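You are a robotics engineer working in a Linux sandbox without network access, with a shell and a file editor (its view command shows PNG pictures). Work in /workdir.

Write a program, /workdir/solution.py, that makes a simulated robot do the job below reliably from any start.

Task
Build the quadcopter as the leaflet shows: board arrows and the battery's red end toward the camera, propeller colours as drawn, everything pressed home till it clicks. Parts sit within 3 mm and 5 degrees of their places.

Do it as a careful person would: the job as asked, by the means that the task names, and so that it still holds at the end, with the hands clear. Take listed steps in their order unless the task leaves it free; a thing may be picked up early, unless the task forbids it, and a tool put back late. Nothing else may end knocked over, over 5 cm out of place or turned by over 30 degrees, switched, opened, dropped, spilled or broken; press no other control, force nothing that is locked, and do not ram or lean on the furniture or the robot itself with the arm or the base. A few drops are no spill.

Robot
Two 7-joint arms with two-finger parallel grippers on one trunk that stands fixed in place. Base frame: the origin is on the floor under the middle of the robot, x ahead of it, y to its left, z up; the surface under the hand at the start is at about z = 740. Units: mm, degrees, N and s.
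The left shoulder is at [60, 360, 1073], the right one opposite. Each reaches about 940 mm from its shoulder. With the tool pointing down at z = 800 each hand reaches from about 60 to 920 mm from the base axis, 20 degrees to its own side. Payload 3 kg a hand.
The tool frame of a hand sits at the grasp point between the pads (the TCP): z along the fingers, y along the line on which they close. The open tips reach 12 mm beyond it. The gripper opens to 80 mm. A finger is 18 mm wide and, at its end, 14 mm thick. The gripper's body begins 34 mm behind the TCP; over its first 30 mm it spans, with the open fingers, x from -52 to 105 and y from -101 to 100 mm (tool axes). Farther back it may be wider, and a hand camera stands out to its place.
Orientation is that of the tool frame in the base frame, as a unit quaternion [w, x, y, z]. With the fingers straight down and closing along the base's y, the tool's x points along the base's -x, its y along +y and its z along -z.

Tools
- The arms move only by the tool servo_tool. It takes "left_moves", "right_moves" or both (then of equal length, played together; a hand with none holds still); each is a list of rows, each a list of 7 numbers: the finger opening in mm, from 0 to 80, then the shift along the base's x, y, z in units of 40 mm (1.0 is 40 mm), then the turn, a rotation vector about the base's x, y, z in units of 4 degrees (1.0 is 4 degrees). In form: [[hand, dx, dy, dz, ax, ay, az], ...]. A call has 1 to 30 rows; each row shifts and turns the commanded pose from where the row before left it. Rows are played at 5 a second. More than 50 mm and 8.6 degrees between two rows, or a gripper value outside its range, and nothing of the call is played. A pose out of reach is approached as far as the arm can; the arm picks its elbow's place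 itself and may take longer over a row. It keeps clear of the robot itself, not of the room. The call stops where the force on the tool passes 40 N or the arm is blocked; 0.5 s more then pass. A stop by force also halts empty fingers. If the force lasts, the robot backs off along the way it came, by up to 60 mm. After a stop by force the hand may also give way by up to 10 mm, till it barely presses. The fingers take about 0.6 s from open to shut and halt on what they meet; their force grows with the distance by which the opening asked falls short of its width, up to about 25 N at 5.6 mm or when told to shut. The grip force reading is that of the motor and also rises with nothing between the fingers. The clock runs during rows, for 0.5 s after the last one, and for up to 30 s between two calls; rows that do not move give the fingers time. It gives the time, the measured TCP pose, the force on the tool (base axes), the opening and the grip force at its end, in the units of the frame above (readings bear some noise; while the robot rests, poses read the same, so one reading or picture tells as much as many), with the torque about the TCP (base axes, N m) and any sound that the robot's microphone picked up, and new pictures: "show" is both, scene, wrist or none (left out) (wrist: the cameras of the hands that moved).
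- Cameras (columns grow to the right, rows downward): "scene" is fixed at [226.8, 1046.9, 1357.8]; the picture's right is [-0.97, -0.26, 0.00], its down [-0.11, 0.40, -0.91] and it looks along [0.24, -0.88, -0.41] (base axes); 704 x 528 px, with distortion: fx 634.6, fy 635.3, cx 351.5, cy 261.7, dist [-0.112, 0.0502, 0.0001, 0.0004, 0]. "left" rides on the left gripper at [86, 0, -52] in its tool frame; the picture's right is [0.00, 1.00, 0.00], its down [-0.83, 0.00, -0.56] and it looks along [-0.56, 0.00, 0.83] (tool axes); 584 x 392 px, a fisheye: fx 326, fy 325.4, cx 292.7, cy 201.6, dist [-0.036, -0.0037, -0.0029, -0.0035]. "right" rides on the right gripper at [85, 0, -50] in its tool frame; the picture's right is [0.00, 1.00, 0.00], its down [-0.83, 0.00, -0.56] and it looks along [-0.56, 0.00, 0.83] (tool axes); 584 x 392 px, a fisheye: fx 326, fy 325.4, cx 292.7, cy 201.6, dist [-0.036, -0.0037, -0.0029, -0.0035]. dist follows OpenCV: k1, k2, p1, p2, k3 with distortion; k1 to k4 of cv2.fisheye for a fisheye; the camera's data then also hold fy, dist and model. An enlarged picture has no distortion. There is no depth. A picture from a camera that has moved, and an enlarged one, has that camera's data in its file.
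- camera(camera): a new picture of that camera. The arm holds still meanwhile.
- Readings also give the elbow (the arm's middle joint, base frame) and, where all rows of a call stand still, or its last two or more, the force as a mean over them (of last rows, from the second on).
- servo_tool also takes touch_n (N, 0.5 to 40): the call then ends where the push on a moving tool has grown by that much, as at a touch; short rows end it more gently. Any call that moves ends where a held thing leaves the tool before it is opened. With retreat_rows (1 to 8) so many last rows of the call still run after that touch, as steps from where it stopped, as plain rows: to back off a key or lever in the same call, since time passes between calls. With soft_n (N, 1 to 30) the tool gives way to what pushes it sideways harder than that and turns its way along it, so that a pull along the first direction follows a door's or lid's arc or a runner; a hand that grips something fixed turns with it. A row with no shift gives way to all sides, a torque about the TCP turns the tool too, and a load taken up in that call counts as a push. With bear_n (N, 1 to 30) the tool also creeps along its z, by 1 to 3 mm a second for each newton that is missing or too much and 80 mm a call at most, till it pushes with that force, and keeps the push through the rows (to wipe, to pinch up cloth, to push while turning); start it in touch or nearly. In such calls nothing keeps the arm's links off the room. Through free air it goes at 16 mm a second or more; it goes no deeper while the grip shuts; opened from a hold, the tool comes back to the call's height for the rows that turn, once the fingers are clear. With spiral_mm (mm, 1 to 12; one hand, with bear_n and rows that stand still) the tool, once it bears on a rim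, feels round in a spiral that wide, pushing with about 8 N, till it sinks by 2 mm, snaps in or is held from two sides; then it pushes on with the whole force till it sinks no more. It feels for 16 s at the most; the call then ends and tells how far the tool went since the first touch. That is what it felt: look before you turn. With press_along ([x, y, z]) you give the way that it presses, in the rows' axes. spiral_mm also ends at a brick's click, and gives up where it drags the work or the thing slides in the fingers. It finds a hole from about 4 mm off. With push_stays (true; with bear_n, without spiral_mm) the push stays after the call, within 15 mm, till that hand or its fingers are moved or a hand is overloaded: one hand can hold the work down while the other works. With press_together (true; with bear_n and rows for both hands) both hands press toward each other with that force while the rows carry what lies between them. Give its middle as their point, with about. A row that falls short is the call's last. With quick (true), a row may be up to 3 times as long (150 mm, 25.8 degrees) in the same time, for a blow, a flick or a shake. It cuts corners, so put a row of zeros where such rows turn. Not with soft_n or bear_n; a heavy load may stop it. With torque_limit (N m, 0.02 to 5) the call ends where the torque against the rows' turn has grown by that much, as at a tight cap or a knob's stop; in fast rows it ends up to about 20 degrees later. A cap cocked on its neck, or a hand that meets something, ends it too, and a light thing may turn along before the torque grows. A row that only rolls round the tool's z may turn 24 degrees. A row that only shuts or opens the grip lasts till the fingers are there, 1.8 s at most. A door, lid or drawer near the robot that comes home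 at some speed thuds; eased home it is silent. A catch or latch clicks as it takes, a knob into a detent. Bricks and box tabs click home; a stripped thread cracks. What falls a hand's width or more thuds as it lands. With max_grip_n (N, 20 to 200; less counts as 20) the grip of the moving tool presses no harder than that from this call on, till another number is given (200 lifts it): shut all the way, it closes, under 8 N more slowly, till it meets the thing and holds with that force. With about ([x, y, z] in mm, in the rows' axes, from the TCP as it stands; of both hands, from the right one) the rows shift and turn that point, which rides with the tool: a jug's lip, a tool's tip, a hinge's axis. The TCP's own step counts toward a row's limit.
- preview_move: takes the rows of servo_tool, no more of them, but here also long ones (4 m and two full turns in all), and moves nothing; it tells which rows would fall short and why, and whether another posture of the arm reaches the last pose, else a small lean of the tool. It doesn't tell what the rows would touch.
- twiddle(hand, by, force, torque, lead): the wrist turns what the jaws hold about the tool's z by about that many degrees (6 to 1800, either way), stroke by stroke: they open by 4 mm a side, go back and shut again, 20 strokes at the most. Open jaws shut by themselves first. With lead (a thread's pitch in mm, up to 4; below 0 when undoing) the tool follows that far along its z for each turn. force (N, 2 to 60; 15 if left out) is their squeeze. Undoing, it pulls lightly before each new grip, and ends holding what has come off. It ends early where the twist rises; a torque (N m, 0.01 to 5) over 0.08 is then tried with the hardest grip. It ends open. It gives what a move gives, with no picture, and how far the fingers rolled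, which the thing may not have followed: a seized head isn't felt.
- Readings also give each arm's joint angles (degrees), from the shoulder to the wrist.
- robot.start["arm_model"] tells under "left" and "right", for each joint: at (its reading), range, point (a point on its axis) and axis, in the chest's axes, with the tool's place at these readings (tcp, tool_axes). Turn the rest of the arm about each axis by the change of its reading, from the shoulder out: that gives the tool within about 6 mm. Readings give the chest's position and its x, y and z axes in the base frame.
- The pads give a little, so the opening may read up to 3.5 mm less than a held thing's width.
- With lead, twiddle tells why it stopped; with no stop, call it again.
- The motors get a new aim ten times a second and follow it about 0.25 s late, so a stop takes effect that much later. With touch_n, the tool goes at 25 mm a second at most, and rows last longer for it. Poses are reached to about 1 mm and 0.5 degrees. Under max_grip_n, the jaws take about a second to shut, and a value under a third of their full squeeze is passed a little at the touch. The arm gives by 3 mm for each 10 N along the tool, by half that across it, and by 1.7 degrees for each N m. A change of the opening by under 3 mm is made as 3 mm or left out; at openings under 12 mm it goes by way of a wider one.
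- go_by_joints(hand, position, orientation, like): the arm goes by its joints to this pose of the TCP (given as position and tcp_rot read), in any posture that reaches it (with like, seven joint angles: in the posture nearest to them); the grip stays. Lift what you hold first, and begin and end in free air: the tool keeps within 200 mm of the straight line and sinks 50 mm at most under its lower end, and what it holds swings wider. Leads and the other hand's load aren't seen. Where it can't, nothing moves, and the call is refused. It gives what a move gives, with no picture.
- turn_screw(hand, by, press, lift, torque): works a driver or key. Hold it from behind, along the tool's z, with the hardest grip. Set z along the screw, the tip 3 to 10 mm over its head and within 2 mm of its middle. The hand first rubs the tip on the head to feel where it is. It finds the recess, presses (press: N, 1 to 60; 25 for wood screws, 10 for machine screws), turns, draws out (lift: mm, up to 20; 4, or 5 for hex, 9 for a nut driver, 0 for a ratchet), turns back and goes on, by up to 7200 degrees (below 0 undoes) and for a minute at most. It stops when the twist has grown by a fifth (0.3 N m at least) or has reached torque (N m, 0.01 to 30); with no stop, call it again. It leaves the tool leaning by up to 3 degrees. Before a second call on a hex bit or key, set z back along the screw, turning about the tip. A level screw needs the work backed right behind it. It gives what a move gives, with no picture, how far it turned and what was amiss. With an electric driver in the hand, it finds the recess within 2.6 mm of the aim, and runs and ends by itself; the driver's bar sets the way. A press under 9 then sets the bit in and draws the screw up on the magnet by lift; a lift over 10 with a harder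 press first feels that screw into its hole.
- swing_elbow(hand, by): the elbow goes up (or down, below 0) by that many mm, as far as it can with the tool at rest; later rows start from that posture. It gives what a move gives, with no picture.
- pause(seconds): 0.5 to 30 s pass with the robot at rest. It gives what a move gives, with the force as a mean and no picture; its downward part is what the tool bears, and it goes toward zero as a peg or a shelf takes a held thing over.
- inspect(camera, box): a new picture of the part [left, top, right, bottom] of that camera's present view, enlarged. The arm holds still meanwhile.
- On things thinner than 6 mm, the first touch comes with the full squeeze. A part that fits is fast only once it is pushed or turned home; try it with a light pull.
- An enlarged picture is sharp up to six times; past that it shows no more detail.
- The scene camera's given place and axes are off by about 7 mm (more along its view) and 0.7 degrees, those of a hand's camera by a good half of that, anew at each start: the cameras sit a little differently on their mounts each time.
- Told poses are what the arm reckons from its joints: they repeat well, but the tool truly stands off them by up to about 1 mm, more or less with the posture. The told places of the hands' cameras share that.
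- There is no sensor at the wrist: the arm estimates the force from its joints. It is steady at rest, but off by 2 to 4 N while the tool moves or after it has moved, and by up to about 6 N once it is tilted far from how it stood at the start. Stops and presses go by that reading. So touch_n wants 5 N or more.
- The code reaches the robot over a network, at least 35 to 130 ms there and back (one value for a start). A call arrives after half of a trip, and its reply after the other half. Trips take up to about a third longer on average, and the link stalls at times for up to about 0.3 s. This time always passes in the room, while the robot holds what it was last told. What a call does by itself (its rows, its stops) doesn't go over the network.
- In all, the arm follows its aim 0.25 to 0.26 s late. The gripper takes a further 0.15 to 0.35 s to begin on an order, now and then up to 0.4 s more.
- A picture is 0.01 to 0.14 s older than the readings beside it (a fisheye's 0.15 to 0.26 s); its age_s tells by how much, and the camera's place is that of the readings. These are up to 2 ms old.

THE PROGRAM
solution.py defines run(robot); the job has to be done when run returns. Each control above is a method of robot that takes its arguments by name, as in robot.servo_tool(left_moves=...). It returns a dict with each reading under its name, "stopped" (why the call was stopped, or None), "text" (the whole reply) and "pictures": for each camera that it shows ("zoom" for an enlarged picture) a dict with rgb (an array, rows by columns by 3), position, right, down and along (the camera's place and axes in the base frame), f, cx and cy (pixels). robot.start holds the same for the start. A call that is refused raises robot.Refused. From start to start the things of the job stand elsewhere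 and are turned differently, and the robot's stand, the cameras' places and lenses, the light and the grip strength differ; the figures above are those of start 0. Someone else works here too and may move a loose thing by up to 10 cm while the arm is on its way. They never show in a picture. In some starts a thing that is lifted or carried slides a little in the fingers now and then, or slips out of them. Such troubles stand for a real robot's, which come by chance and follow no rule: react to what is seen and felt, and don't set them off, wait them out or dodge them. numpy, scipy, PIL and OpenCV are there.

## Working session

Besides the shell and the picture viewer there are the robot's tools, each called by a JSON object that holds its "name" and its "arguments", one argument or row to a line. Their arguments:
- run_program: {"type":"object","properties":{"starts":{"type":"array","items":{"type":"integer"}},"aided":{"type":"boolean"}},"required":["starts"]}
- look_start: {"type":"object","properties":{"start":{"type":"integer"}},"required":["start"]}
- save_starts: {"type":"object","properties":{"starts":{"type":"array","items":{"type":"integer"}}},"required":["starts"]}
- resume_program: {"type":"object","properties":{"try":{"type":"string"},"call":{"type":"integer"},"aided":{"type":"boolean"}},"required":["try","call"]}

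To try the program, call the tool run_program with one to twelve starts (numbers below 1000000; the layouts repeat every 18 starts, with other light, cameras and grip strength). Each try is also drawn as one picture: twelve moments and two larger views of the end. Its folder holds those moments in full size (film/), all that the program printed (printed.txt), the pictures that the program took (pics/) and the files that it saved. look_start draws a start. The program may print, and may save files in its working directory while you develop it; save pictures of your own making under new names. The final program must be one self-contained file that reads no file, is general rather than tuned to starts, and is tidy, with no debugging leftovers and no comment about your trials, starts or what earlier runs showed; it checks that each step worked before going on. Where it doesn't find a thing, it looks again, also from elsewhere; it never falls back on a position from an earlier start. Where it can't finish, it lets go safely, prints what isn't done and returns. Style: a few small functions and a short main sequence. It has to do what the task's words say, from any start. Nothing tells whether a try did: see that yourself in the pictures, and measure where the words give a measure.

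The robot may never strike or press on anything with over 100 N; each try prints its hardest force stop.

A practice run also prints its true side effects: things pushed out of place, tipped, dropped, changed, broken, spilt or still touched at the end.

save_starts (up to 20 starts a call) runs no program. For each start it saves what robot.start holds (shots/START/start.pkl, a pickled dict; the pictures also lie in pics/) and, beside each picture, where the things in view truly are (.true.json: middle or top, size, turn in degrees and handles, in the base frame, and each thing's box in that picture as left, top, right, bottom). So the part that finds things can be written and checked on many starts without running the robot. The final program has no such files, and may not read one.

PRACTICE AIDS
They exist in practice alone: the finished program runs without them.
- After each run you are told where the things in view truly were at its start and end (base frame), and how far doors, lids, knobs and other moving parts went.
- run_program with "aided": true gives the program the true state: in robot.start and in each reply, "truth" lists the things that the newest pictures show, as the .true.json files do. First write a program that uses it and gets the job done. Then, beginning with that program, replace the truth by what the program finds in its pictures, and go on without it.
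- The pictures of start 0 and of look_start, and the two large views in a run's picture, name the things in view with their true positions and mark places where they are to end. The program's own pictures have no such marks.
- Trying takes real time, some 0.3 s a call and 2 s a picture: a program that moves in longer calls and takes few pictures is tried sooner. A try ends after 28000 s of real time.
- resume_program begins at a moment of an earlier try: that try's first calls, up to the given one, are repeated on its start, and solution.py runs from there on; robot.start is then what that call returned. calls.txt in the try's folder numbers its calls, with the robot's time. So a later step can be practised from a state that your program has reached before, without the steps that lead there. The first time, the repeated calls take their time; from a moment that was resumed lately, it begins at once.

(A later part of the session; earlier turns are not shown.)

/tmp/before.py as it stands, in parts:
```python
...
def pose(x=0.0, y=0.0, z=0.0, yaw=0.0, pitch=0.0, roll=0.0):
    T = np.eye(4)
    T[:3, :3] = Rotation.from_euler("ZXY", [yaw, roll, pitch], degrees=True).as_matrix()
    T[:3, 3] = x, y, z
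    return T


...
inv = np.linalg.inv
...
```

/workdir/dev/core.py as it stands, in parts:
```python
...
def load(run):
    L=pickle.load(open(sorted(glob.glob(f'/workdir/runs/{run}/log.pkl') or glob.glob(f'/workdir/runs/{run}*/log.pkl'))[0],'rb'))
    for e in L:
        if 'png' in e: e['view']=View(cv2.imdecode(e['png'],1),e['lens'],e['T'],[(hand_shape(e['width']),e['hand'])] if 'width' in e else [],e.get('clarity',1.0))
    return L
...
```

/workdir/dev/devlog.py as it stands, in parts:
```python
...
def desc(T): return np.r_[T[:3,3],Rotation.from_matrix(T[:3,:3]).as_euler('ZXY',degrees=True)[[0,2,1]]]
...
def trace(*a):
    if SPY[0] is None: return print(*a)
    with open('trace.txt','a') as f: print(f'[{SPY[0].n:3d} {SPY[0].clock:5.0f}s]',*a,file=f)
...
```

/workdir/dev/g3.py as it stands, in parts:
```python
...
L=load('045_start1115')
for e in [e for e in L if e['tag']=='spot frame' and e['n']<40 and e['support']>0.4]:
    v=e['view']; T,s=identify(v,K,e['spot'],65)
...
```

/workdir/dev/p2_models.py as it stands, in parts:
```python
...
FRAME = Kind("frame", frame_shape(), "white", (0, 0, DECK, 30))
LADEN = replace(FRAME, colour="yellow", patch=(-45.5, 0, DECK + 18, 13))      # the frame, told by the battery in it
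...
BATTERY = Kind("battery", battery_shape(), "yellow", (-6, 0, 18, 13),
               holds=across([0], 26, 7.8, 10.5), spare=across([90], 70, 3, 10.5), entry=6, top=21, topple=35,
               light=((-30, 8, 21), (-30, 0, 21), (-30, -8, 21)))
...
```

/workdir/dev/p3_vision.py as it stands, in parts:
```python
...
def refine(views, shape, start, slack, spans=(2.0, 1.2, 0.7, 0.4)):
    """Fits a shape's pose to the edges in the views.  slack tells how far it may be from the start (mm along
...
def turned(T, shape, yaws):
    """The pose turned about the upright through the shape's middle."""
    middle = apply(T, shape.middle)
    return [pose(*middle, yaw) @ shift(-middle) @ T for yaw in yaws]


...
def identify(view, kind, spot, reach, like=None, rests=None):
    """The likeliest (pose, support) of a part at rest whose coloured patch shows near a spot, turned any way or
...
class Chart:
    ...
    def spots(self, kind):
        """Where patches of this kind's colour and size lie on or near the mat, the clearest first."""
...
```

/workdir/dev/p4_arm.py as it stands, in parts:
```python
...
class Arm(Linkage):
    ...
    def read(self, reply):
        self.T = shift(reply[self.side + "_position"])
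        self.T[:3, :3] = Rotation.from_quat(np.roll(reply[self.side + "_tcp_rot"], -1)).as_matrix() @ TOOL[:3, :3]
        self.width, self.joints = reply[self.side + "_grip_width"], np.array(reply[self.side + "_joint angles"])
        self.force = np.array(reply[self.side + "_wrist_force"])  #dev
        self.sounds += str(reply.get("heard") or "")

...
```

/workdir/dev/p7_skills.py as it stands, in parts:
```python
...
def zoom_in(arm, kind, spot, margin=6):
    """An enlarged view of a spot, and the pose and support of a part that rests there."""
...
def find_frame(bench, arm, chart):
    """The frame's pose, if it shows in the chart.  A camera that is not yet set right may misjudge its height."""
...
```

```bash
cd /workdir/dev; cat p7_skills.py; cat p8_main.py
```

```text
# ---------------------------------------------------------------- looking closely

def around(shape, T, margin):
    return np.vstack([apply(T, shape.corners) + step for step in margin * np.r_[np.eye(3), -np.eye(3)]])


def see_frame(bench, arm, *blockers):
    """Measures the frame again."""
    points = around(bench.built, bench.frame, 8)
    shown = ~arm.view([(hand_shape(arm.width), arm.T)]).hidden(points)
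    view = arm.picture(points[shown] if shown.any() else None, blockers)
    slack = [3, 3, 0.7, 0.2, 0.2, 2]
    T, support = refine([view], bench.built, bench.frame, slack, (3, 2, 1.2, 0.7, 0.5))
    if support < 0.68:
        guesses = turned(bench.frame, FRAME.shape, range(-9, 10, 3))
        T, support = best_fit([(T, support), locate(view, bench.built, guesses, 25, slack, True, 1.0),
                               locate(view, bench.built, guesses, 5, slack, False, 1.0)])
    note("frame", view, support, T, bench.frame, arm)  #dev
    if support < 0.56:
        raise Astray("the frame has moved", bench.frame[:3, 3])
    bench.frame = T


def see_piece(bench, arm, piece):
    """Measures a loose piece again."""
    view = arm.picture(around(piece.kind.shape, piece.T, 14), [(bench.built, bench.frame)])
    T, support = identify(view, piece.kind, apply(piece.T, piece.kind.patch[:3]), 13, piece.T, rests=piece.rests)
    note("piece " + piece.kind.name, view, support, T, piece.T, arm)  #dev
    if support < 0.6:
        raise Astray("the " + piece.kind.name + " has moved", piece.T[:3, 3])
    piece.T = T @ pose(yaw=heading(T[:3, :2].T @ piece.T[:3, 0])) if piece.kind is MOTOR else T


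def check_hold(grasp):
    if grasp.arm.width < 1.5:
        raise Astray("the " + grasp.piece.kind.name + " is not in the fingers", grasp.arm.T[:3, 3])


def see_load(grasp):
    """Measures how the piece sits in the fingers."""
    arm, shape = grasp.arm, grasp.piece.kind.shape
    check_hold(grasp)
    view = arm.picture(around(shape, arm.T @ inv(grasp.G), 8))
    start, slack, spans = arm.T @ inv(grasp.G), [2, 2, 2, 2, 2, 2], (2, 1.2, 0.7, 0.4, 0.25)
    T, support = refine([view], shape, start, slack, spans)
    if support < 0.72:
        yaws = range(-24, 25, 8) if grasp.piece.kind in PROPELLERS else [0]
        guesses = [arm.T @ pose(0.56 * depth, 0, -0.83 * depth, pitch=pitch) @ inv(grasp.G) @ pose(yaw=yaw)
                   for depth in (-6, -3, 0, 3, 6) for pitch in range(-18, 19, 6) for yaw in yaws]
        other = refine([view], shape, locate(view, shape, guesses, 8, slack, False, 3.0)[0], slack, spans)
        T, support = best_fit([(T, support), other])
    note("load " + grasp.piece.kind.name, view, support, T, start, arm)  #dev
    if support < 0.5:
        raise Astray("the " + grasp.piece.kind.name + " sits askew in the fingers", arm.T[:3, 3])
    grasp.G = inv(T) @ arm.T


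def see_seat(bench, arm, kind, seat):
    """How far a part stands off its seat (mm, with 0.4 for each degree of lean); infinite if it isn't seen there."""
    place = bench.frame @ seat
    others = assembly([part for part in bench.fitted if part[1] is not seat])
    view = arm.picture(around(kind.shape, place, 12), [(others, bench.frame)])
    T, support = best_fit(refine([view], kind.shape, pose(z=z) @ place, [1, 1, 2, 2, 2, 3], (1.5, 1, 0.7, 0.4))
                          for z in (0, 1.5, 3))
    note("seat " + kind.name, view, support, T, place, arm)  #dev
    if support < 0.66 or facing_right(view, kind, T) < 0:
        return np.inf
    return max(np.linalg.norm((T - place)[:3, 3]), 0.4 * angle(T[:3, 2], place[:3, 2]))


def see_blades(bench, arm, kind, seat, expected):
    """By how much the propeller on a seat is turned from the way that it is drawn."""
    place = bench.frame @ seat
    view = arm.picture(apply(place, ring(58, 5)), [(bench.built, bench.frame)])
    T, support = locate(view, kind.shape, turned(pose(z=1) @ place, kind.shape, range(0, 180, 3)), 2, [1, 1, 1, 2, 2, 3])
    note("blades " + kind.name, view, support, T, place, arm)  #dev
    return ((heading((inv(place) @ T)[:3, 0]) if support > 0.55 else expected) + 90) % 180 - 90


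# ---------------------------------------------------------------- looking round

def park(bench, arm):
    if np.linalg.norm((arm.T - arm.rest)[:3, 3]) > 20:
        travel(arm, bench.relief(), arm.rest)


def use(bench, arm):
    """Gets the other arm out of the way."""
    for other in bench.arms:
        if other is not arm:
            park(bench, other)


def zoom_in(arm, kind, spot, margin=6):
    """An enlarged view of a spot, and the pose and support of a part that rests there."""
    reach = 1.3 * kind.patch[3] + margin
    size = np.linalg.norm(kind.shape.corners - kind.patch[:3], axis=1).max() + reach / 2
    view = arm.picture(spot + np.r_[ring(size, -12), ring(size, 25)])
    T, support = identify(view, kind, spot, reach)
    note("spot " + kind.name, view, support, T, T, arm, spot=spot)  #dev
    return view, T, support


def find_frame(bench, arm, chart):
    """The frame's pose, if it shows in the chart.  A camera that is not yet set right may misjudge its height."""
    kind = replace(LADEN if any(part is BATTERY for part, _ in bench.fitted) else FRAME, shape=bench.built,
                   rests=[pose(z=z) for z in ([0] if arm.calibrated else [0, -10, 10])])
    for spot in chart.spots(kind)[:3]:
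        _, T, support = zoom_in(arm, kind, spot, 26)
        if support > (0.66 if arm.calibrated else 0.58):
            return T
    return None


def circle(bench, arm, point, sides):
    """Brings the camera to face a point from these sides, (yaw, pitch) pairs, as far as it can; halts at each."""
    relief = bench.relief()
    for yaw, pitch in sides:
        poses = [arm.facing(point, heading(point - arm.shoulder) + arm.sign * yaw * share, pitch + lean, 250)
                 for share in (1, 0.7, 0.4) for lean in (0, 10, -10, -20, 20)]
        stand = next((T for T in poses if arm.ease(T) > 12 and relief.cost(arm, T, 69) < 100), None)
        if stand is not None:
            travel(arm, relief, stand)
            yield stand


def examine(bench, arm, kind, spot, view):
    """Looks at a doubtful spot from more sides, for a piece that may have tumbled."""
    bench.examined.append((kind, spot))
    size, views = kind.shape.radius + kind.patch[3] + 20, [view]
    for _ in circle(bench, arm, spot, [(70, -5), (-85, -5)]):
        views.append(arm.picture(spot + np.r_[ring(size, -12), ring(size, 35)]))
    T, support = recognise(views, kind, spot) if len(views) > 1 else (None, 0)
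    for view in views: note("odd " + kind.name, view, support, T, T, arm, spot=spot)  #dev
    if support > 0.68 and not bench.claimed(apply(T, kind.patch[:3]), kind.colour):
        bench.loose.append(Piece(kind, T, [pose(z=-TABLE) @ T]))


def scan(bench, arm):
    """Looks from where the arm stands for whatever is missing.  Gives the chart of that view."""
    view = arm.picture()
    note("survey", view, 0, None, None, arm)  #dev
    chart, doubts = Chart(view), []
    if bench.frame is None:
        bench.frame = find_frame(bench, arm, chart)
    for kind in KINDS if bench.frame is not None and arm.calibrated else []:
        spots = sorted(chart.spots(kind), key=lambda spot: kind is AERIAL and bench.covers(spot))
        spots, enough = (spot for spot in spots if not bench.claimed(spot, kind.colour)), len(doubts) + 3
        while bench.missing(kind) > 0 and len(doubts) < enough and (spot := next(spots, None)) is not None:
            view, T, support = zoom_in(arm, kind, spot)
            needed = 0.68 if bench.mat is None else 0.78 if np.linalg.norm(spot - bench.frame[:3, 3]) > 135 else np.inf
            if support > needed and not bench.claimed(apply(T, kind.patch[:3]), kind.colour):
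                bench.loose.append(Piece(kind, T))
            else:
                doubts.append((-support, kind, spot, view))
    for _, kind, spot, view in cheapest(doubts, 6) if bench.mat is not None else []:
        if bench.missing(kind) > 0 and not any(other is kind and np.linalg.norm(seen - spot) < 20
                                               for other, seen in bench.examined):
            examine(bench, arm, kind, spot, view)
    return chart


def stands(bench, arm, offset=0):
    """Poses high over the arm's own half of the table."""
    x = (600 if bench.frame is None else bench.frame[0, 3]) - offset
    near, far = np.clip([x - 130, x + 40], 380, 680)
    return [pose(a, arm.sign * (b + offset) - 15, 1085, 0, pitch)
            for a, b, pitch in [(far, 40, 12), (near, 40, 25), (near, 290, 25), (far, 290, 12)]]


def survey(bench, arm, offset=0, done=lambda: False):
    """Scans from one stand after the other.  Gives the charts."""
    charts = []
    for stand in stands(bench, arm, offset):
        if not done():
            use(bench, arm)
            travel(arm, bench.relief(), stand, opening=80)
            charts.append(scan(bench, arm))
    return charts


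def seek(bench, done):
    """Surveys with one arm and the other, then from other stands, till done."""
    for offset, arm in itertools.product((0, 70), bench.arms):
        survey(bench, arm, offset, done)
        bench.examined = []
    return done()


def calibrate(bench, arm):
    """Finds how the camera really sits on the hand, and how clear it is, from four views of the frame."""
    middle, fits = apply(bench.frame, [0, 0, DECK]), []
    use(bench, arm)
    for _ in circle(bench, arm, middle, [(0, 15), (70, 0), (-10, -15), (-85, 0)]):
        view = arm.picture(around(FRAME.shape, bench.frame, 22))
        guesses = [shift(depth * unit(middle - view.eye)) @ T for depth in (0, -8, 8, -16, 16)
                   for T in turned(bench.frame, FRAME.shape, (0, -3, 3))]
        T, support = best_fit(refine([view], FRAME.shape, start, [15, 15, 15, 3, 3, 3], (4, 3, 2, 1.2, 0.7, 0.4))
                              for _, start in search([view], FRAME.shape, guesses, 28, 1.0)[:3])
        note("calib", view, support, T, bench.frame, arm)  #dev
        fits.append((view.T @ inv(arm.correction), inv(view.T) @ T, support))
    fits = [fit for fit in fits if fit[2] > max(0.58, *(0.7 * other[2] for other in fits))]
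    if len(fits) < 3:
        raise Astray("the frame has moved", middle)
    told, seen, supports = zip(*fits)
    marks = np.array([(x, y, 22) for x, y in CUPS] + [(0, 0, 120)])
    level = pose(*bench.frame[:2, 3], TABLE, heading(bench.frame[:3, 0]))

    def misfit(v):
        frame = level @ pose(*v[6:])
        return np.r_[np.ravel([apply(a @ twist(v[:6]) @ b, marks) - apply(frame, marks) for a, b in zip(told, seen)]),
                     2 * v[8], 0.05 * v[:3]]

    fit = least_squares(misfit, np.zeros(10), loss="soft_l1", f_scale=0.7, x_scale=[1, 1, 1, .005, .005, .005, 1, 1, 1, .5])
    trace("calibrated", arm.side, len(seen), fit.x * [1, 1, 1, 57.3, 57.3, 57.3, 1, 1, 1, 1], np.std(fit.fun))  #dev
    if np.std(fit.fun) > 0.8:
        raise Astray("the frame did not hold still", middle)
    arm.correction, arm.calibrated, arm.clarity = twist(fit.x[:6]), True, (np.mean(supports) * arm.clarity / 0.8) ** 0.7
    bench.frame = level @ pose(*fit.x[6:])


def look_round(bench):
    """Finds the frame, sets the cameras right by it, and maps the pieces and their surroundings."""
    charts = []
    if not seek(bench, lambda: bench.frame is not None):
        raise Astray("the frame is nowhere to be seen", [550, 0], 6)
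    for arm in bench.arms:
        if not arm.calibrated:
            calibrate(bench, arm)
        charts += survey(bench, arm)
    bench.mat, bench.ground, wall = read_ground(charts)
    for arm in bench.arms:
        arm.room = np.clip(min([y for y in arm.sign * wall if y > 0], default=700) - 130, 400, 560)
    seek(bench, lambda: not any(map(bench.missing, KINDS)))


# ---------------------------------------------------------------- handling

def take(bench, grasp):
    """Picks a piece up.  Tells False, and leaves it, if a close look shows that this grasp won't do."""
    arm, piece = grasp.arm, grasp.piece
    use(bench, arm)
    travel(arm, bench.relief(), pose(z=45) @ piece.T @ grasp.G, opening=grasp.width + PLAY)
    expected = piece.T @ grasp.G
    bench.loose.remove(piece)
    see_piece(bench, arm, piece)
    goal = piece.T @ grasp.G
    if np.linalg.norm(untwist(inv(goal) @ expected) * [1, 1, 2, 30, 30, 30]) > 6:
        bench.loose.append(piece)
        return False
    if arm.settle(pose(z=28) @ goal) and arm.move(pose(z=7) @ goal, stride=4, touch_n=9):
        arm.move(goal, stride=1.8, touch_n=9)
    if (arm.T - goal)[2, 3] > 2.5:
        bench.flops.append((arm, goal))
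        raise Astray("something is in the way of the fingers", goal[:3, 3])
    arm.grip(0)
    grasp.G = inv(piece.T) @ arm.T
    bench.held = grasp
    arm.move(pose(z=18) @ arm.aim, stride=6)
    trace("   took", arm.width, grasp.width)  #dev
    check_hold(grasp)
    return True


def carry(bench, grasp, goal):
    travel(grasp.arm, bench.relief(), goal, grasp.load())
    check_hold(grasp)


def release(bench, arm, gap, back=0):
    """Opens by a gap and lifts the hand, after drawing it back along the fingers."""
    arm.grip(arm.width + gap)
    bench.held = None
    withdrawn = pose(z=back / 5) @ arm.aim @ pose(z=back)
    arm.move(withdrawn, pose(z=45) @ withdrawn, stride=12)


def set_down(bench, grasp, T):
    """Puts the held piece on the table."""
    carry(bench, grasp, pose(z=15) @ T @ grasp.G)
    with suppress(Astray):
        see_load(grasp)
    grasp.arm.move(pose(z=-2) @ T @ grasp.G, stride=2, touch_n=6)
    release(bench, grasp.arm, 13, 45 * (grasp.piece.kind.lean(T) > 17))


def line_up(bench, grasp, seat):
    """Brings the held piece to just over its seat.  Gives the hand's pose for the piece being home."""
    arm, kind = grasp.arm, grasp.piece.kind
    for height in (kind.entry + 6, kind.entry + 2):
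        see_load(grasp)
        see_frame(bench, arm, (kind.shape, arm.T @ inv(grasp.G)))
        goal = bench.frame @ seat @ grasp.G
        arm.settle(pose(z=height) @ goal)
    return goal


def lower(bench, grasp, goal):
    """Lowers the held piece gently, and feels for the way in where it catches.  Tells whether it went in."""
    arm = grasp.arm
    arm.ref = goal  #dev
    arm.move(pose(z=-1) @ goal, stride=1.4, touch_n=6)
    check_hold(grasp)
    for coax, height in ((arm.bear, 2), (arm.feel, 2.9)):
        if (arm.T - goal)[2, 3] > height and not bench.clicked():
            coax()
            check_hold(grasp)
    if np.linalg.norm((goal - arm.T)[:2, 3]) > 2:
        arm.bear(6, pose(*(goal - arm.T)[:2, 3]))      # takes the frame back to where it was
    if (arm.T - goal)[2, 3] < 2.9 or bench.clicked():
        return True
    arm.move(pose(z=grasp.piece.kind.entry + 8) @ arm.aim, stride=3)
    return False


def point_blades(bench, arm, kind, seat):
    """Pushes a propeller round on its shaft till it points as drawn, unless it has already clicked fast.
    Gives the seat, turned as it then lies."""
    drawn = shift(seat[:3, 3])
    turn = see_blades(bench, arm, kind, drawn, heading(seat[:3, 0]))
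    for _ in range(0 if bench.clicked() else 3):
        cost, arm, path = plan_sweep(bench, kind, drawn, turn) if abs(turn) > 2.5 else (np.inf, arm, None)
        if cost == np.inf:
            break
        trace("sweep", round(turn), round(cost), arm.side, desc(path[0]), desc(path[-1]))  #dev
        path = inv(bench.frame) @ path
        use(bench, arm)
        travel(arm, bench.relief(), pose(z=30) @ bench.frame @ path[0], opening=0)
        see_frame(bench, arm)
        path = list(bench.frame @ path)
        arm.ref = path[-1]  #dev
        if arm.settle(path[0]):
            arm.play(path + path[-1:] * 2, touch_n=9)
        arm.move(pose(z=15) @ arm.aim, pose(z=45) @ arm.aim, stride=10)
        arm.ref = None  #dev
        turn = see_blades(bench, arm, kind, drawn, 0)
        bench.tried = kind, drawn @ pose(yaw=turn)
    return drawn @ pose(yaw=turn)


def put_in(bench, grasp, seat):
    """Brings the held piece into its seat and lets it go."""
    arm, kind = grasp.arm, grasp.piece.kind
    carry(bench, grasp, pose(z=kind.entry + 20) @ bench.frame @ seat @ grasp.G)
    bench.tried = kind, seat
    bench.flops.append((arm, arm.T))      # stands unless all goes well
    for other in bench.arms:
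        other.sounds = ""
    if not any(lower(bench, grasp, line_up(bench, grasp, seat)) for _ in range(3)):
        raise Astray("the " + kind.name + " does not go in", arm.T[:3, 3])
    with suppress(Astray):      # the frame may hang askew on the part
        see_frame(bench, arm, (kind.shape, arm.T @ inv(grasp.G)))
    if np.linalg.norm((bench.frame @ seat @ grasp.G - arm.T)[:2, 3]) > 4:
        raise Astray("the frame has moved", bench.frame[:3, 3])
    release(bench, arm, 9)
    arm.ref = None  #dev
    see_frame(bench, arm, (kind.shape, bench.frame @ seat))
    if see_seat(bench, arm, kind, seat) > 4:
        arm.grip(0)
        bench.held = grasp      # it may have clung to a finger
        raise Astray("the " + kind.name + " is not in its seat", arm.T[:3, 3])
    bench.record(bench.fitted + [(kind, point_blades(bench, arm, kind, seat) if kind in PROPELLERS else seat)])


def press_home(bench, kind, seat):
    """Presses a seated part with the finger tips, harder and harder till it clicks.  The green board has no
    catch, so it is measured instead.  A part that twice does not go home counts as loose again."""
    _, arm, goal = plan_press(bench, kind, seat)
    place = inv(bench.frame) @ goal
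    trace("press", arm.side, round(_), desc(goal))  #dev
    use(bench, arm)
    travel(arm, bench.relief(), pose(z=16) @ goal, opening=9)
    see_frame(bench, arm)
    goal = bench.frame @ place
    arm.settle(pose(z=10) @ goal)
    arm.ref = goal  #dev
    arm.move(pose(z=-1) @ goal, stride=2, touch_n=6)
    bench.flops.append((arm, goal))
    for force in (15, 23) if kind is GREEN else (15, 23, 30, 35):
        if not bench.clicked() and (arm.T - goal)[2, 3] < 6:
            arm.press(force)
    arm.move(pose(z=1) @ arm.T, stride=6)
    arm.move(pose(z=45) @ arm.T, stride=12)
    arm.ref = None  #dev
    see_frame(bench, arm)
    trace("result", kind.name, "clicked", bench.clicked(), 0, 0)  #dev
    if not (bench.clicked() or kind is GREEN and see_seat(bench, arm, kind, seat) < 2.5):
        if len(bench.flops) > 1:
            bench.record(bench.fitted[:-1])
        raise Astray("the " + kind.name + " has not clicked home", goal[:3, 3])
    bench.pressed, bench.flops = True, []


def drag(bench, piece):
    """Draws a piece that the fingers can't get round into the open.  Tells False if there is no way to."""
    cost, arm, start, end = plan_drag(bench, piece)
    trace("== drag", piece.kind.name, cost, arm and arm.side, arm and desc(start), arm and desc(end))  #dev
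    if cost == np.inf:
        return False
    use(bench, arm)
    travel(arm, bench.relief(), pose(z=25) @ start, opening=0)
    bench.flops.append((arm, start))
    bench.loose.remove(piece)
    arm.ref = start  #dev
    arm.move(pose(z=-4) @ start, stride=2, touch_n=6)
    if arm.T[2, 3] < apply(piece.T, piece.kind.shape.corners)[:, 2].max() + 18:
        arm.bear(6, end @ inv(start))
    arm.move(pose(z=40) @ arm.aim, stride=8)
    arm.ref = None  #dev
    look_again(bench, arm.T[:2, 3])
    return True


def handle(bench, cost, grasp, seat, piece):
    """Puts a piece in, or where it can be taken for that.  Tells False if nothing can be done with it."""
    tipped, indirect = piece.kind.lean(piece.T) > 17, [np.inf]
    if cost > (150 if piece.kind is AERIAL else 60):
        indirect = plan_righting(bench, piece) if tipped else plan_relay(bench, piece, seat)
    if indirect[0] < cost:
        _, grasp, T = indirect
        trace("== right" if tipped else "== relay", piece.kind.name, round(indirect[0]), grasp.arm.side, desc(piece.T @ grasp.G), desc(T @ grasp.G), "lean", round(piece.kind.lean(piece.T)), round(piece.kind.lean(T)))  #dev
        if take(bench, grasp):
            set_down(bench, grasp, T)
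            look_again(bench, T[:2, 3]) if tipped else bench.loose.append(Piece(piece.kind, T))
    elif grasp is None:
        return drag(bench, piece)
    else:
        trace("==", piece.kind.name, round(cost), grasp.arm.side, desc(piece.T @ grasp.G), desc(bench.frame @ seat @ grasp.G))  #dev
        if take(bench, grasp):
            put_in(bench, grasp, seat)
    return True


def advance(bench):
    """Goes on with a piece of the present step: one that has tumbled, else the easiest."""
    step = bench.steps()[0]
    plans = [(*plan_direct(bench, piece, seat), piece) for kind, seat in step for piece in bench.loose if piece.kind is kind]
    if not any(handle(bench, *plan) for plan in sorted(plans, key=lambda plan: (plan[3].rests is None, plan[0]))):
        raise Astray("the " + step[0][0].name + " is out of sight or reach", bench.frame[:3, 3], 6)


# ---------------------------------------------------------------- when something goes wrong

def free_hands(bench):
    """Lifts the hands clear, and lays a piece that is still held on a bare part of the mat."""
    grasp = bench.held
    for arm in bench.arms:
        if arm.T[2, 3] < TABLE + 120:
            arm.move(pose(z=35) @ arm.aim, stride=8)
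    if grasp is not None and grasp.arm.width > 2.5:
        relief = bench.relief()
        grasp.width = grasp.arm.width + 1
        places = [laid_at(grasp.piece, spot, yaw)
                  for spot in free_spots(bench, relief, grasp.piece.kind.shape.radius + 18)[:25]
                  for yaw in range(0, 360, 45)]
        set_down(bench, grasp,
                 min(places, key=lambda T: grasp.cost(relief, T) + np.linalg.norm((T - grasp.arm.T)[:2, 3]) / 10))
    bench.held = None
    return grasp.arm.T[:2, 3] if grasp else None


def look_again(bench, near):
    """Checks what lay near a place and finds what is missing, from close by first."""
    relief, spot = bench.relief(), np.r_[near, TABLE]
    options = [(arm, arm.facing(spot, heading(spot - arm.shoulder) + turn, pitch, 300))
               for arm in bench.arms for turn in (0, -40, 40) for pitch in (20, 8, -5)]
    arm, stand = min(options, key=lambda option: relief.cost(*option, 69) - option[1][0, 2] * 30
                     + np.linalg.norm((option[1] - option[0].T)[:3, 3]) / 10)
    use(bench, arm)
    travel(arm, relief, stand, opening=80)
    bench.examined = []
    for piece in [piece for piece in bench.loose if np.linalg.norm(piece.T[:2, 3] - near) < 110]:
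        try:
            see_piece(bench, arm, piece)
        except Astray:
            bench.loose.remove(piece)
    try:
        if np.linalg.norm(bench.frame[:2, 3] - near) < 200:
            see_frame(bench, arm)
            if bench.tried and bench.missing(bench.tried[0]) > 0 and see_seat(bench, arm, *bench.tried) < 4:
                bench.record(bench.fitted + [bench.tried])
    except Astray:
        bench.frame = None
    scan(bench, arm)
    if not seek(bench, lambda: bench.frame is not None and not any(map(bench.missing, KINDS))) and bench.frame is None:
        raise Astray("the frame is nowhere to be seen", near, 6)


def recover(bench, near):
    laid = free_hands(bench)
    look_again(bench, near if laid is None else laid)


# ---------------------------------------------------------------- the job

def build(bench, patience=20):
    """Works through the leaflet, and looks again whenever something goes wrong."""
    near = None
    for _ in range(250):
        try:
            if bench.mat is None or bench.frame is None:
                bench.frame = None
                look_round(bench)
            elif near is not None:
                recover(bench, near)
            elif not bench.pressed:
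                press_home(bench, *bench.fitted[-1])
            elif bench.steps():
                save_state(bench)  #dev
                advance(bench)
            else:
                return
            near = None
        except Exception as error:      # a refused call or a failed fit is met in the same way
            trouble = error if isinstance(error, Astray) else Astray(repr(error), [550, 0], 3)
            if trouble is not error: import traceback; traceback.print_exc()  #dev
            print("Trouble:", trouble)
            near, patience = trouble.near, patience - trouble.weight
            trace("TROUBLE", trouble, near)  #dev
            if patience < 0:
                return


def finish(bench):
    """Lays down what is still held, parks the hands and tells what is not done."""
    with suppress(Exception):
        free_hands(bench)
    for arm in bench.arms:
        with suppress(Exception):
            park(bench, arm)
    undone = [kind.name + " not fitted" for step in bench.steps() for kind, _ in step]
    undone += [] if bench.pressed else [bench.fitted[-1][0].name + " not pressed home"]
    undone += [kind.name + " not turned as drawn" for kind, seat in bench.fitted
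               if kind in PROPELLERS and abs(seat[1, 0]) > 0.09]
    print("Not done: " + ", ".join(undone) if undone else "The quadcopter is built.")


def run(robot):
    bench = Bench([Arm(robot, "left"), Arm(robot, "right")])
    for arm in bench.arms:
        arm.move(pose(*arm.T[:2, 3], 1120), arm.rest)
    leaflet(robot)  #dev
    build(bench)
    finish(bench)
```

```bash
cd /workdir/dev; sed -n 1,186p p3_vision.py; cat core.py
```

```text
# ---------------------------------------------------------------- pictures and fitting shapes to them

class View:
    """A picture with its lens, the camera's pose, the (shape, pose) pairs known to stand in the way, and how
    well edges show in it as against a usual camera."""

    def __init__(self, rgb, lens, T, blockers=(), clarity=1.0):
        self.rgb, self.lens, self.T, self.blockers, self.clarity = rgb, lens, T, list(blockers), clarity
        self.eye = T[:3, 3]

    def project(self, points):
        q, lens = (np.asarray(points, float) - self.eye) @ self.T[:3, :3], self.lens
        if lens.get("model") == "fisheye":
            off_axis = np.hypot(q[..., :1], q[..., 1:2]) + 1e-9
            theta = np.minimum(np.arctan2(off_axis, q[..., 2:]), 1.25)
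            flat = q[..., :2] / off_axis * theta * np.polyval([*lens["dist"][::-1], 1], theta ** 2)
        else:
            flat = q[..., :2] / np.maximum(q[..., 2:], 1e-3)
        return flat * [lens["f"], lens.get("fy", lens["f"])] + [lens["cx"], lens["cy"]]

    def inside(self, pixels, margin=2):
        return np.all((pixels >= margin) & (pixels < np.array(self.rgb.shape[1::-1]) - margin - 1), axis=-1)

    def scale(self, point):
        """Pixels per mm at a point."""
        ray = point - self.eye
        return self.lens["f"] / max(ray @ self.T[:3, 2], 0.5 * np.linalg.norm(ray))

    def sample(self, points, blur=0.0):
        pixels = self.project(points).astype(np.float32)
        rgb = cv2.GaussianBlur(self.rgb, (0, 0), blur) if blur > 0.3 else self.rgb
        return cv2.remap(rgb, pixels[..., 0], pixels[..., 1], cv2.INTER_LINEAR, borderMode=cv2.BORDER_REPLICATE)

    def hidden(self, points):
        hidden = ~self.inside(self.project(points))
        for shape, T in self.blockers:
            hidden |= shape.hides(apply(inv(T), points), apply(inv(T), self.eye))
        return hidden

    def edges(self, shape, T):
        """The shape's edge points that show here: places, pixels, normals in the picture and weights."""
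        found = shape.visible(apply(inv(T), self.eye))
        found = found[~self.hidden(apply(T, shape.points[found]))]
        points, tangents = apply(T, shape.points[found]), shape.tangents[found] @ T[:3, :3].T
        pixels = self.project(points)
        along = unit(self.project(points + 0.1 * tangents) - pixels)
        seen_length = np.linalg.norm(np.cross(tangents, unit(points - self.eye)), axis=1)
        return points, pixels, along[:, ::-1] * [-1, 1], shape.weights[found] * seen_length


def tones(rgb, blur):
    """Colours on a scale on which dark things have as much contrast as light ones."""
    return np.log(cv2.GaussianBlur(rgb.astype(np.float32), (0, 0), blur) + 30)


def edge_offsets(image, pixels, normals, span):
    """How far along each normal the best edge lies (pixels), and how strong it is (0 to 1)."""
    step = max(0.5, span / 10)
    offsets = np.arange(-np.ceil(span / step) - 2, np.ceil(span / step) + 3) * step
    grid = (pixels[:, None] + offsets[:, None] * normals[:, None]).astype(np.float32)
    profile = cv2.remap(image, grid[..., 0], grid[..., 1], cv2.INTER_CUBIC, borderMode=cv2.BORDER_REPLICATE)
    slope = np.linalg.norm(profile[:, 2:] - profile[:, :-2], axis=2) / step / 2
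    before, here, after = slope[:, :-2], slope[:, 1:-1], slope[:, 2:]
    strength = np.where((here > before) & (here >= after), here ** 2 / (here ** 2 + 0.035 ** 2), 0)
    best = np.argmax(strength * np.sqrt(here) * np.exp(-2 * (offsets[2:-2] / span) ** 2), 1)
    a, b, c, strength = (v[np.arange(len(best)), best] for v in (before, here, after, strength))
    return offsets[2:-2][best] + step * np.clip((a - c) / (2 * (a - 2 * b + c) - 1e-9), -1, 1), strength


def refine(views, shape, start, slack, spans=(2.0, 1.2, 0.7, 0.4)):
    """Fits a shape's pose to the edges in the views.  slack tells how far it may be from the start (mm along
    and degrees about the base's axes).  Gives the pose and the share of the shape's edges that were found."""
    scaled = np.kron(np.eye(2), start[:3, :3]) / np.r_[slack[:3], np.radians(slack[3:])][:, None]
    T, stiffness = start, scaled.T @ scaled
    for span in spans:
        reach = [max(span * view.scale(apply(T, shape.middle)), 1.5) for view in views]
        images = [tones(view.rgb, max(0.7, r / 6)) for view, r in zip(views, reach)]
        for _ in range(2):
            rows, hits, total = [], 0.0, 1e-9
            for view, image, r in zip(views, images, reach):
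                points, pixels, normals, weights = view.edges(shape, T)
                if len(points) < 10:
                    continue
                offsets, strength = edge_offsets(image, pixels, normals, r)
                nudged = [apply(T @ twist(1e-3 * e) @ inv(T), points) for e in np.eye(6)]
                slopes = np.stack([np.sum((view.project(p) - pixels) * normals, 1) for p in nudged], 1) * 1e3
                rows.append(np.c_[slopes / r, offsets / r, weights * strength])
                hits += np.sum(weights * strength * (np.abs(offsets) < 0.6 * r))
                total += weights.sum() * view.clarity
            if not rows:
                return T, 0.0
            slopes, offsets, weights = np.split(np.vstack(rows), [6, 7], axis=1)
            step = np.zeros(6)
            for width in (1.0, 0.7, 0.5, 0.5):
                weighted = (slopes * weights / (1 + ((offsets - slopes @ step[:, None]) / width) ** 2) ** 2).T
                step = np.linalg.solve(weighted @ slopes + stiffness,
                                       weighted @ offsets[:, 0] - stiffness @ untwist(inv(start) @ T))
            T = T @ twist(step)
    return T, hits / total


def best_fit(fits):
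    return max(fits, key=lambda fit: fit[1])


def facing_axes(view, point):
    """Right, down and ahead for the camera turned toward a point."""
    along = unit(point - view.eye)
    right = unit(np.cross(view.T[:3, 1], along))
    return np.c_[right, np.cross(along, right), along]


def matcher(view, shape, centre, size, shifts, detail):
    """A function that tells for a pose near the centre how well the shape's edges match the picture after each
    of the shifts.  It works on a small undistorted view that holds the edges' directions as doubled angles."""
    T = shift(view.eye)
    T[:3, :3] = facing_axes(view, centre)
    aimed = View(None, dict(f=detail * np.linalg.norm(centre - view.eye), cx=0, cy=0), T)
    moves = np.round(aimed.project(centre + shifts)).astype(int)
    half, margin = int(size * detail) + 4, np.abs(moves).max()
    grid = np.stack(np.meshgrid(*[np.arange(-half - margin, half + margin + 1) / detail] * 2), -1)
    image = tones(view.sample(centre + grid @ T[:3, :2].T, blur=0.4 * view.scale(centre) / detail), 0.8)
    dx, dy = (cv2.Sobel(image, cv2.CV_32F, *order) / 8 for order in ((1, 0), (0, 1)))
    xx, yy, xy = (np.sum(product, 2) for product in (dx * dx, dy * dy, dx * dy))
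    field = np.float32(np.dstack([xx - yy, 2 * xy]) / (xx + yy + 0.08 ** 2)[..., None])
    index, turn = (moves + margin) @ [1, 2 * margin + 1], np.arctan2(*(T[:3, 0] @ view.T[:3, :2])[::-1])

    def match(guess):
        points, _, normals, weights = view.edges(shape, guess)
        cells = np.clip(np.round(aimed.project(points)).astype(int) + half, 0, 2 * half)
        doubled = 2 * (np.arctan2(normals[:, 1], normals[:, 0]) - turn)
        template = np.zeros((2 * half + 1, 2 * half + 1, 2), np.float32)
        np.add.at(template, (cells[:, 1], cells[:, 0]), weights[:, None] * np.c_[np.cos(doubled), np.sin(doubled)])
        return cv2.matchTemplate(field, template, cv2.TM_CCORR).take(index) / (6 * shape.radius)

    return match


def search(views, shape, guesses, reach, detail=2.0, level=True, depth=0):
    """Slides each guessed pose to where its edges match the pictures best: by up to reach mm (level if seen from
    above, or else across the first view's line of sight) and by up to depth along that line.
    Gives (score, pose) pairs, the best first."""
    centres = np.array([apply(T, shape.middle) for T in guesses])
    centre, found = centres.mean(0), []
    axes, steps = facing_axes(views[0], centre), np.arange(-reach, reach + 0.1, 1 / detail)
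    shifts = np.stack(np.meshgrid(steps, steps, np.arange(-depth, depth + 0.1, 1.5 / detail)), -1).reshape(-1, 3) @ axes.T
    if level and axes[2, 2] < -0.5:
        shifts -= np.outer(shifts[:, 2] / axes[2, 2], axes[:, 2])
    size = 1.15 * shape.radius + np.linalg.norm(centres - centre, axis=1).max()
    matchers = [matcher(view, shape, centre, size, shifts, detail) for view in views]
    for T in guesses:
        scores = sum(match(T) for match in matchers) / len(views)
        found.append((scores.max(), shift(shifts[scores.argmax()]) @ T))
    return sorted(found, key=lambda match: -match[0])


def slack_of(kind):
    """How loosely a part's resting pose is known: it lies level, except for the aerial."""
    return [3, 3, 1, 2, 2, 3] if kind is AERIAL else [3, 3, 0.4, 0.2, 0.2, 3]


def turned(T, shape, yaws):
    """The pose turned about the upright through the shape's middle."""
    middle = apply(T, shape.middle)
    return [pose(*middle, yaw) @ shift(-middle) @ T for yaw in yaws]


def locate(view, shape, guesses, reach, slack, level=True, detail=2.0):
    """The best fit from any of the guesses: (pose, support)."""
    matches = search([view], shape, guesses, reach, detail, level)[:2]
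    return best_fit(refine([view], shape, T, slack) for _, T in matches)


def facing_right(view, kind, T):
    """Above 0 where the arrow or the red end shows on top as this pose has it, below 0 where it should and doesn't."""
    if not kind.light or angle(T[:3, 2], view.eye - T[:3, 3]) > 75:
        return 0.0
    marks = apply(T, [kind.light, np.multiply(kind.light, [-1, 1, 1])])
    if view.hidden(np.vstack(marks)).any():
        return 0.0
    red, green, blue = np.float32(view.sample(marks)).T
    tone = np.clip((green - blue + 4) / (np.abs(red - blue) + 4), 0.2, 1) if kind is BATTERY else green + 10
    return np.tanh(2 * np.log(tone[:, 0].mean() / tone[:, 1].mean())) - 0.5


import glob,pickle,os,sys
for f in sorted(glob.glob('/workdir/dev/p[0-9]_*.py'))+['/workdir/dev/devlog.py']: exec(compile(open(f).read(),f,'exec'))
def load(run):
    L=pickle.load(open(sorted(glob.glob(f'/workdir/runs/{run}/log.pkl') or glob.glob(f'/workdir/runs/{run}*/log.pkl'))[0],'rb'))
    for e in L:
        if 'png' in e: e['view']=View(cv2.imdecode(e['png'],1),e['lens'],e['T'],[(hand_shape(e['width']),e['hand'])] if 'width' in e else [],e.get('clarity',1.0))
    return L
def draw(view,items,k=1,crop=None):
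    im=cv2.resize(view.rgb,None,fx=k,fy=k,interpolation=cv2.INTER_CUBIC)
    for shape,T in items:
        _,px,_,_=view.edges(shape,T)
        for p in (px+0.5)*k-0.5: cv2.circle(im,(int(round(p[0]*8)),int(round(p[1]*8))),int(5*k),(255,0,255),-1,cv2.LINE_AA,3)
    return im
from mont import mont
BYNAME={k.name:k for k in KINDS+[FRAME]}
class Fake:
    def __init__(s,n): s.start=pickle.load(open(f'/workdir/shots/{n}/start.pkl','rb'))
```

```bash
cd /workdir/dev; cat > g4.py <<'E'
from core import *
import json,time
from multiprocessing import Pool
SP=(4,3,2,1.2,0.7,0.45)
def one(r):
    try: L=load(r.split('/')[-1])
    except Exception as ex: return ''
    out=''
    K=replace(FRAME,rests=[pose(z=z) for z in (0,-10,10)])
    ref=[e for e in L if e['tag']=='calib']
    for e in [e for e in L if e['tag']=='spot frame' and e['n']<40 and e['n']<(ref[0]['n'] if ref else 99)]:
        v=e['view']; T,s=identify(v,K,e['spot'],65)
        if T is None: out+=' | none'; continue
        T2,s2=refine([v],FRAME.shape,T,[15,15,15,3,3,3],SP)
        fl=[refine([v],FRAME.shape,turned(T2,FRAME.shape,[a])[0],[15,15,15,3,3,3],SP)[1] for a in (90,180,270)]
        d=desc(inv(ref[0]['fit'])@T2) if ref else np.zeros(6)
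        out+=f" | {s:.2f}>{s2:.2f} flips {np.round(fl,2)} d {np.round(d[:4])}"
    return r[-13:]+out
with Pool(6) as p:
    for o in p.imap(one,sorted(glob.glob('/workdir/runs/04[0-9]_*'))):
        if o: print(o,flush=True)
E
nproc; time python3 g4.py
```

```text
2
040_start1080 | 0.35>0.36 flips [0.29 0.34 0.28] d [ 53. 212.   8. -50.] | 0.77>0.98 flips [0.37 0.52 0.37] d [-0.  1.  0. -0.]
040_start1081 | 0.79>0.97 flips [0.38 0.44 0.4 ] d [-2.  2.  1. -0.]
040_start1082 | 0.72>0.79 flips [0.29 0.36 0.28] d [-2.  1.  2.  0.]
040_start1084 | 0.27>0.34 flips [0.21 0.24 0.21] d [-296.  -88.    8.  132.] | 0.74>0.83 flips [0.31 0.42 0.27] d [-1. -0.  0. -0.]
040_start1086 | 0.82>0.82 flips [0.33 0.41 0.34] d [-0.  1.  2. -0.]
040_start1087 | 0.24>0.24 flips [0.22 0.26 0.24] d [-193.   25.    3.  -76.] | 0.80>0.87 flips [0.34 0.39 0.32] d [ 1.  1.  1. -0.]
040_start1091 | 0.82>0.94 flips [0.32 0.43 0.32] d [ 0. -2.  1.  0.]
040_start1093 | 0.23>0.23 flips [0.16 0.2  0.19] d [145. 219.   8. 180.] | 0.67>0.80 flips [0.25 0.33 0.26] d [ 1. -0.  1. -0.]
040_start1095 | 0.75>0.95 flips [0.39 0.44 0.4 ] d [1. 1. 0. 0.]
040_start1097 | 0.86>0.87 flips [0.27 0.4  0.28] d [-1.  0.  2.  0.]
041_start1097
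042_start1097
043_start1097
044_start1097
045_start1101 | 0.98>0.98 flips [0.38 0.47 0.39] d [-1. -4.  0.  0.]
045_start1105 | 0.24>0.25 flips [0.22 0.23 0.22] d [-191.   20.   12.  103.] | 0.77>0.84 flips [0.31 0.41 0.3 ] d [-2. -2.  0. -0.]
045_start1114 | 0.33>0.35 flips [0.24 0.33 0.24] d [191.  83.  -7. 170.] | 0.86>0.87 flips [0.31 0.41 0.36] d [ 2. -1.  0.  0.]
045_start1115 | 0.52>0.95 flips [0.29 0.42 0.3 ] d [-2. -0.  1. -0.] | 0.25>0.26 flips [0.22 0.27 0.21] d [263. -76.  -4. -72.] | 0.30>0.32 flips [0.25 0.28 0.26] d [-122.  288.   -3.   18.] | 0.27>0.29 flips [0.26 0.28 0.24] d [-160. -328.   -9.  -63.] | 0.56>0.93 flips [0.28 0.45 0.3 ] d [-2. -1. -1.  0.] | 0.21>0.23 flips [0.17 0.18 0.17] d [-169. -234.   -1.   62.] | 0.57>0.99 flips [0.31 0.41 0.33] d [-3. -1.  0. -0.]
046_start1102 | 0.34>0.35 flips [0.27 0.31 0.3 ] d [-300.  -94.    1.  134.] | 0.98>0.98 flips [0.38 0.49 0.35] d [-1. -0. -0. -0.]
046_start1107 | 0.89>0.90 flips [0.31 0.36 0.32] d [-3. -0.  0.  0.]
046_start1108 | 0.73>0.79 flips [0.32 0.37 0.34] d [ 2. -0.  1.  0.]
046_start1110 | 0.30>0.33 flips [0.27 0.3  0.25] d [ 66. 242.  -6. 180.] | 0.31>0.32 flips [0.33 0.31 0.31] d [-109.  226.   -1.    8.] | 0.90>1.00 flips [0.35 0.43 0.35] d [ 2. -0.  0. -0.]
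047_start1116 | 0.34>0.37 flips [0.34 0.36 0.33] d [ 77. 214.  -2. 173.] | 0.71>0.75 flips [0.37 0.45 0.37] d [-1.  3.  2.  0.]
047_start1117 | 0.93>0.93 flips [0.39 0.43 0.39] d [ 0. -0.  0. -0.]
047_start1118 | 0.91>0.96 flips [0.4  0.43 0.39] d [ 2.  2. -0.  0.]
047_start1121 | 0.31>0.34 flips [0.33 0.33 0.3 ] d [ 226. -179.    8.   65.] | 0.77>0.87 flips [0.35 0.45 0.37] d [-6.  1.  1.  0.]
047_start1122 | 0.97>0.99 flips [0.35 0.45 0.35] d [ 1.  2. -0. -0.]
047_start1124 | 0.27>0.28 flips [0.25 0.26 0.22] d [  98. -260.   -4.   90.] | 0.82>0.81 flips [0.28 0.39 0.29] d [-2.  3.  1.  0.]
047_start1127 | 0.79>0.79 flips [0.26 0.39 0.28] d [-3.  1.  1.  0.]
047_start1129 | 0.25>0.26 flips [0.24 0.23 0.25] d [142. 223.  -2. 165.] | 0.82>0.82 flips [0.28 0.35 0.28] d [ 2. -1.  0. -0.]
047_start1130 | 0.30>0.31 flips [0.3  0.33 0.31] d [130. 247.  12. 114.] | 0.33>0.36 flips [0.31 0.33 0.31] d [-293.  122.   -8.  -89.] | 0.77>0.96 flips [0.37 0.48 0.36] d [-2. -1.  0. -0.]
047_start1131 | 0.83>0.89 flips [0.36 0.41 0.36] d [-0.  1.  1.  0.]
048_start1131
049_start1131
real	1m57.819s
user	3m45.717s
sys	0m2.804s
```

```bash
cd /workdir/dev; python3 - <<'E'
s=open('p7_skills.py').read()
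a=s.index('def find_frame'); b=s.index('def circle')
s=s[:a]+'''def find_frame(bench, arm, chart):
    """The frame's pose, if it shows in the chart.  A camera that is not yet set right may misjudge its height."""
    heights, slack = ([0], [15, 15, 0.7, 0.2, 0.2, 3]) if arm.calibrated else ([0, -10, 10], [15, 15, 15, 3, 3, 3])
    kind = replace(LADEN if any(part is BATTERY for part, _ in bench.fitted) else FRAME,
                   shape=bench.built, rests=[pose(z=z) for z in heights])
    for spot in chart.spots(kind)[:3]:
        view, T, support = zoom_in(arm, kind, spot, 26)
        if T is not None:
            T, support = refine([view], kind.shape, T, slack, (4, 3, 2, 1.2, 0.7, 0.45))
        trace("find frame", round(support, 2), T is not None and desc(T))  #dev
        if support > 0.62:
            return T
    return None


'''+s[b:]
open('p7_skills.py','w').write(s)
E
cat f2010.py | head -30; cat g2010.py | head -30; grep -n "LADEN\|^class Kind" -A3 p2_models.py | head -60; grep -n "def spots" -A25 p3_vision.py; cat mk.sh mkfinal.sh; cat e10.py
```

```text
from core import *
import json
ims=[]
for n in (117,120,133,143,160,171,189,192):
    f=f'/workdir/runs/050_start2010/pics/{n}_zoom'; j=json.load(open(f+'.json')); rgb=cv2.imread(f+'.png')[...,::-1].copy()
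    v=View(rgb,j,camera_pose(j),[],0.82)
    g=pose(666,36,740,-91)
    fits=[refine([v],FRAME.shape,s,[15,15,15,3,3,3],(4,3,2,1.2,0.7,0.4)) for _,s in search([v],FRAME.shape,[pose(z=z)@T for z in (-5,0,5) for T in turned(g,FRAME.shape,range(-9,10,3))],25,1.0)[:4]]
    T,s=best_fit(fits); print(n,round(s,2),desc(T)); ims.append(cv2.resize(draw(v,[(FRAME.shape,T)]),(450,450)))
cv2.imwrite('/workdir/pics/v.png',np.vstack([np.hstack(ims[:4]),np.hstack(ims[4:])])[...,::-1])
from core import *
import json
def V(n):
    f=f'/workdir/runs/050_start2010/pics/{n}'; j=json.load(open(f+'.json')); rgb=cv2.imread(f+'.png')[...,::-1].copy()
    return View(rgb,j,camera_pose(j),[],0.82)
for n in ('108_zoom','133_zoom','160_zoom','189_zoom'): v=V(n); print(n,v.eye,v.T[:3,2])
v=V('118_right'); mount=np.eye(4)
spots=Chart(v).spots(FRAME)[:3]; print(spots)
z=V('120_zoom')
for spot in spots:
    for r in FRAME.rests:
        T,s=identify(z,FRAME,spot,65,rests=[r]); print(spot,r[2,3],round(s,2),None if T is None else desc(T))
z=V('117_zoom'); old=pose(619,40,740,-90); slack=[3, 3, 0.7, 0.2, 0.2, 2]
g=turned(old,FRAME.shape,range(-9,10,3))
for T,s in (refine([z],FRAME.shape,old,slack,(3,2,1.2,.7,.5)),locate(z,FRAME.shape,g,25,slack,True,1.0),locate(z,FRAME.shape,g,5,slack,False,1.0)): print(round(s,2),desc(T))
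78:class Kind:
79-    """A kind of part: how it is told, held and put in."""
80-    name: str
81-    shape: Shape
--
104:LADEN = replace(FRAME, colour="yellow", patch=(-45.5, 0, DECK + 18, 13))      # the frame, told by the battery in it
105-GREEN, PURPLE = (Kind(colour + " board", board_shape(), colour, (0, 0, 6, 11),
106-                      holds=across([0], 38, tip, 5), spare=across([90], 38, 1.2, 5), entry=entry, top=8.8, topple=70,
107-                      light=((1.3, 3.4, 8.3), (1.3, -3.4, 8.3)))
274:    def spots(self, kind):
275-        """Where patches of this kind's colour and size lie on or near the mat, the clearest first."""
276-        mask, size = np.float32(self.mask(kind.colour)), kind.patch[3]
277-        heat = cv2.GaussianBlur(mask, (0, 0), size / 2) - 1.5 * cv2.GaussianBlur(mask, (0, 0), size * 1.1)
278-        heat *= self.steep & (cv2.blur(np.float32(self.mask("mat")), (131, 131)) > 0.06)
279-        least = max(0.15 if kind is CAMERA else 0.025, 0.4 * heat.max())
280-        peaks = (heat >= cv2.dilate(heat, np.ones((2 * size + 1,) * 2))) & (heat > least)
281-        return CELLS[peaks][np.argsort(-heat[peaks])]
282-
283-
284-def stretches(mask, size):
285-    """The parts of a mask that have room for a square of this size (mm)."""
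286-    return cv2.morphologyEx(np.uint8(mask), cv2.MORPH_OPEN, np.ones((size // 4 * 2 + 1,) * 2)) > 0
287-
288-
289-def read_ground(charts):
290-    """From all charts: the bare mat, the heights of the peg boards and of what stands round the mat (leaflets
291-    lean back, all else is upright), and the y values taken up by a wall."""
292-    mat = stretches(np.any([chart.mask("mat") for chart in charts], 0), 16)
293-    rim = max(cv2.findContours(np.uint8(mat), cv2.RETR_EXTERNAL, cv2.CHAIN_APPROX_SIMPLE)[0], key=cv2.contourArea)
294-    inner = cv2.fillConvexPoly(np.zeros(mat.shape, np.uint8), np.int32(cv2.boxPoints(cv2.minAreaRect(rim))), 1) > 0
295-    table = [stretches(cv2.medianBlur(np.uint8(chart.mask("mat") | chart.mask("wood") | chart.mask("slate")), 7), 44)
296-             for chart in charts]
297-    shown = np.any([chart.shown for chart in charts], 0)
298-    boards = inner & ~mat & (cv2.dilate(np.uint8(stretches(inner & ~mat, 76)), np.ones((17, 17))) > 0)
299-    upright = stretches(shown & np.all([chart.mask("navy") | ~chart.shown for chart in charts], 0), 50)
#!/bin/bash
cd /workdir/dev; cat p[0-9]_*.py devlog.py $1 > ../solution.py; python3 -c "import ast;ast.parse(open('/workdir/solution.py').read())"
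#!/bin/bash
cd /workdir/dev; cat p[0-9]_*.py | grep -v '#dev$' > ../solution.py; python3 -c "import ast;ast.parse(open('/workdir/solution.py').read())"; wc -l ../solution.py


def leaflet(robot): pass
final_run=run
def run(robot):
    try: final_run(Spy(robot))
    finally: savelog(); print('cpu',round(_time.process_time()))
```

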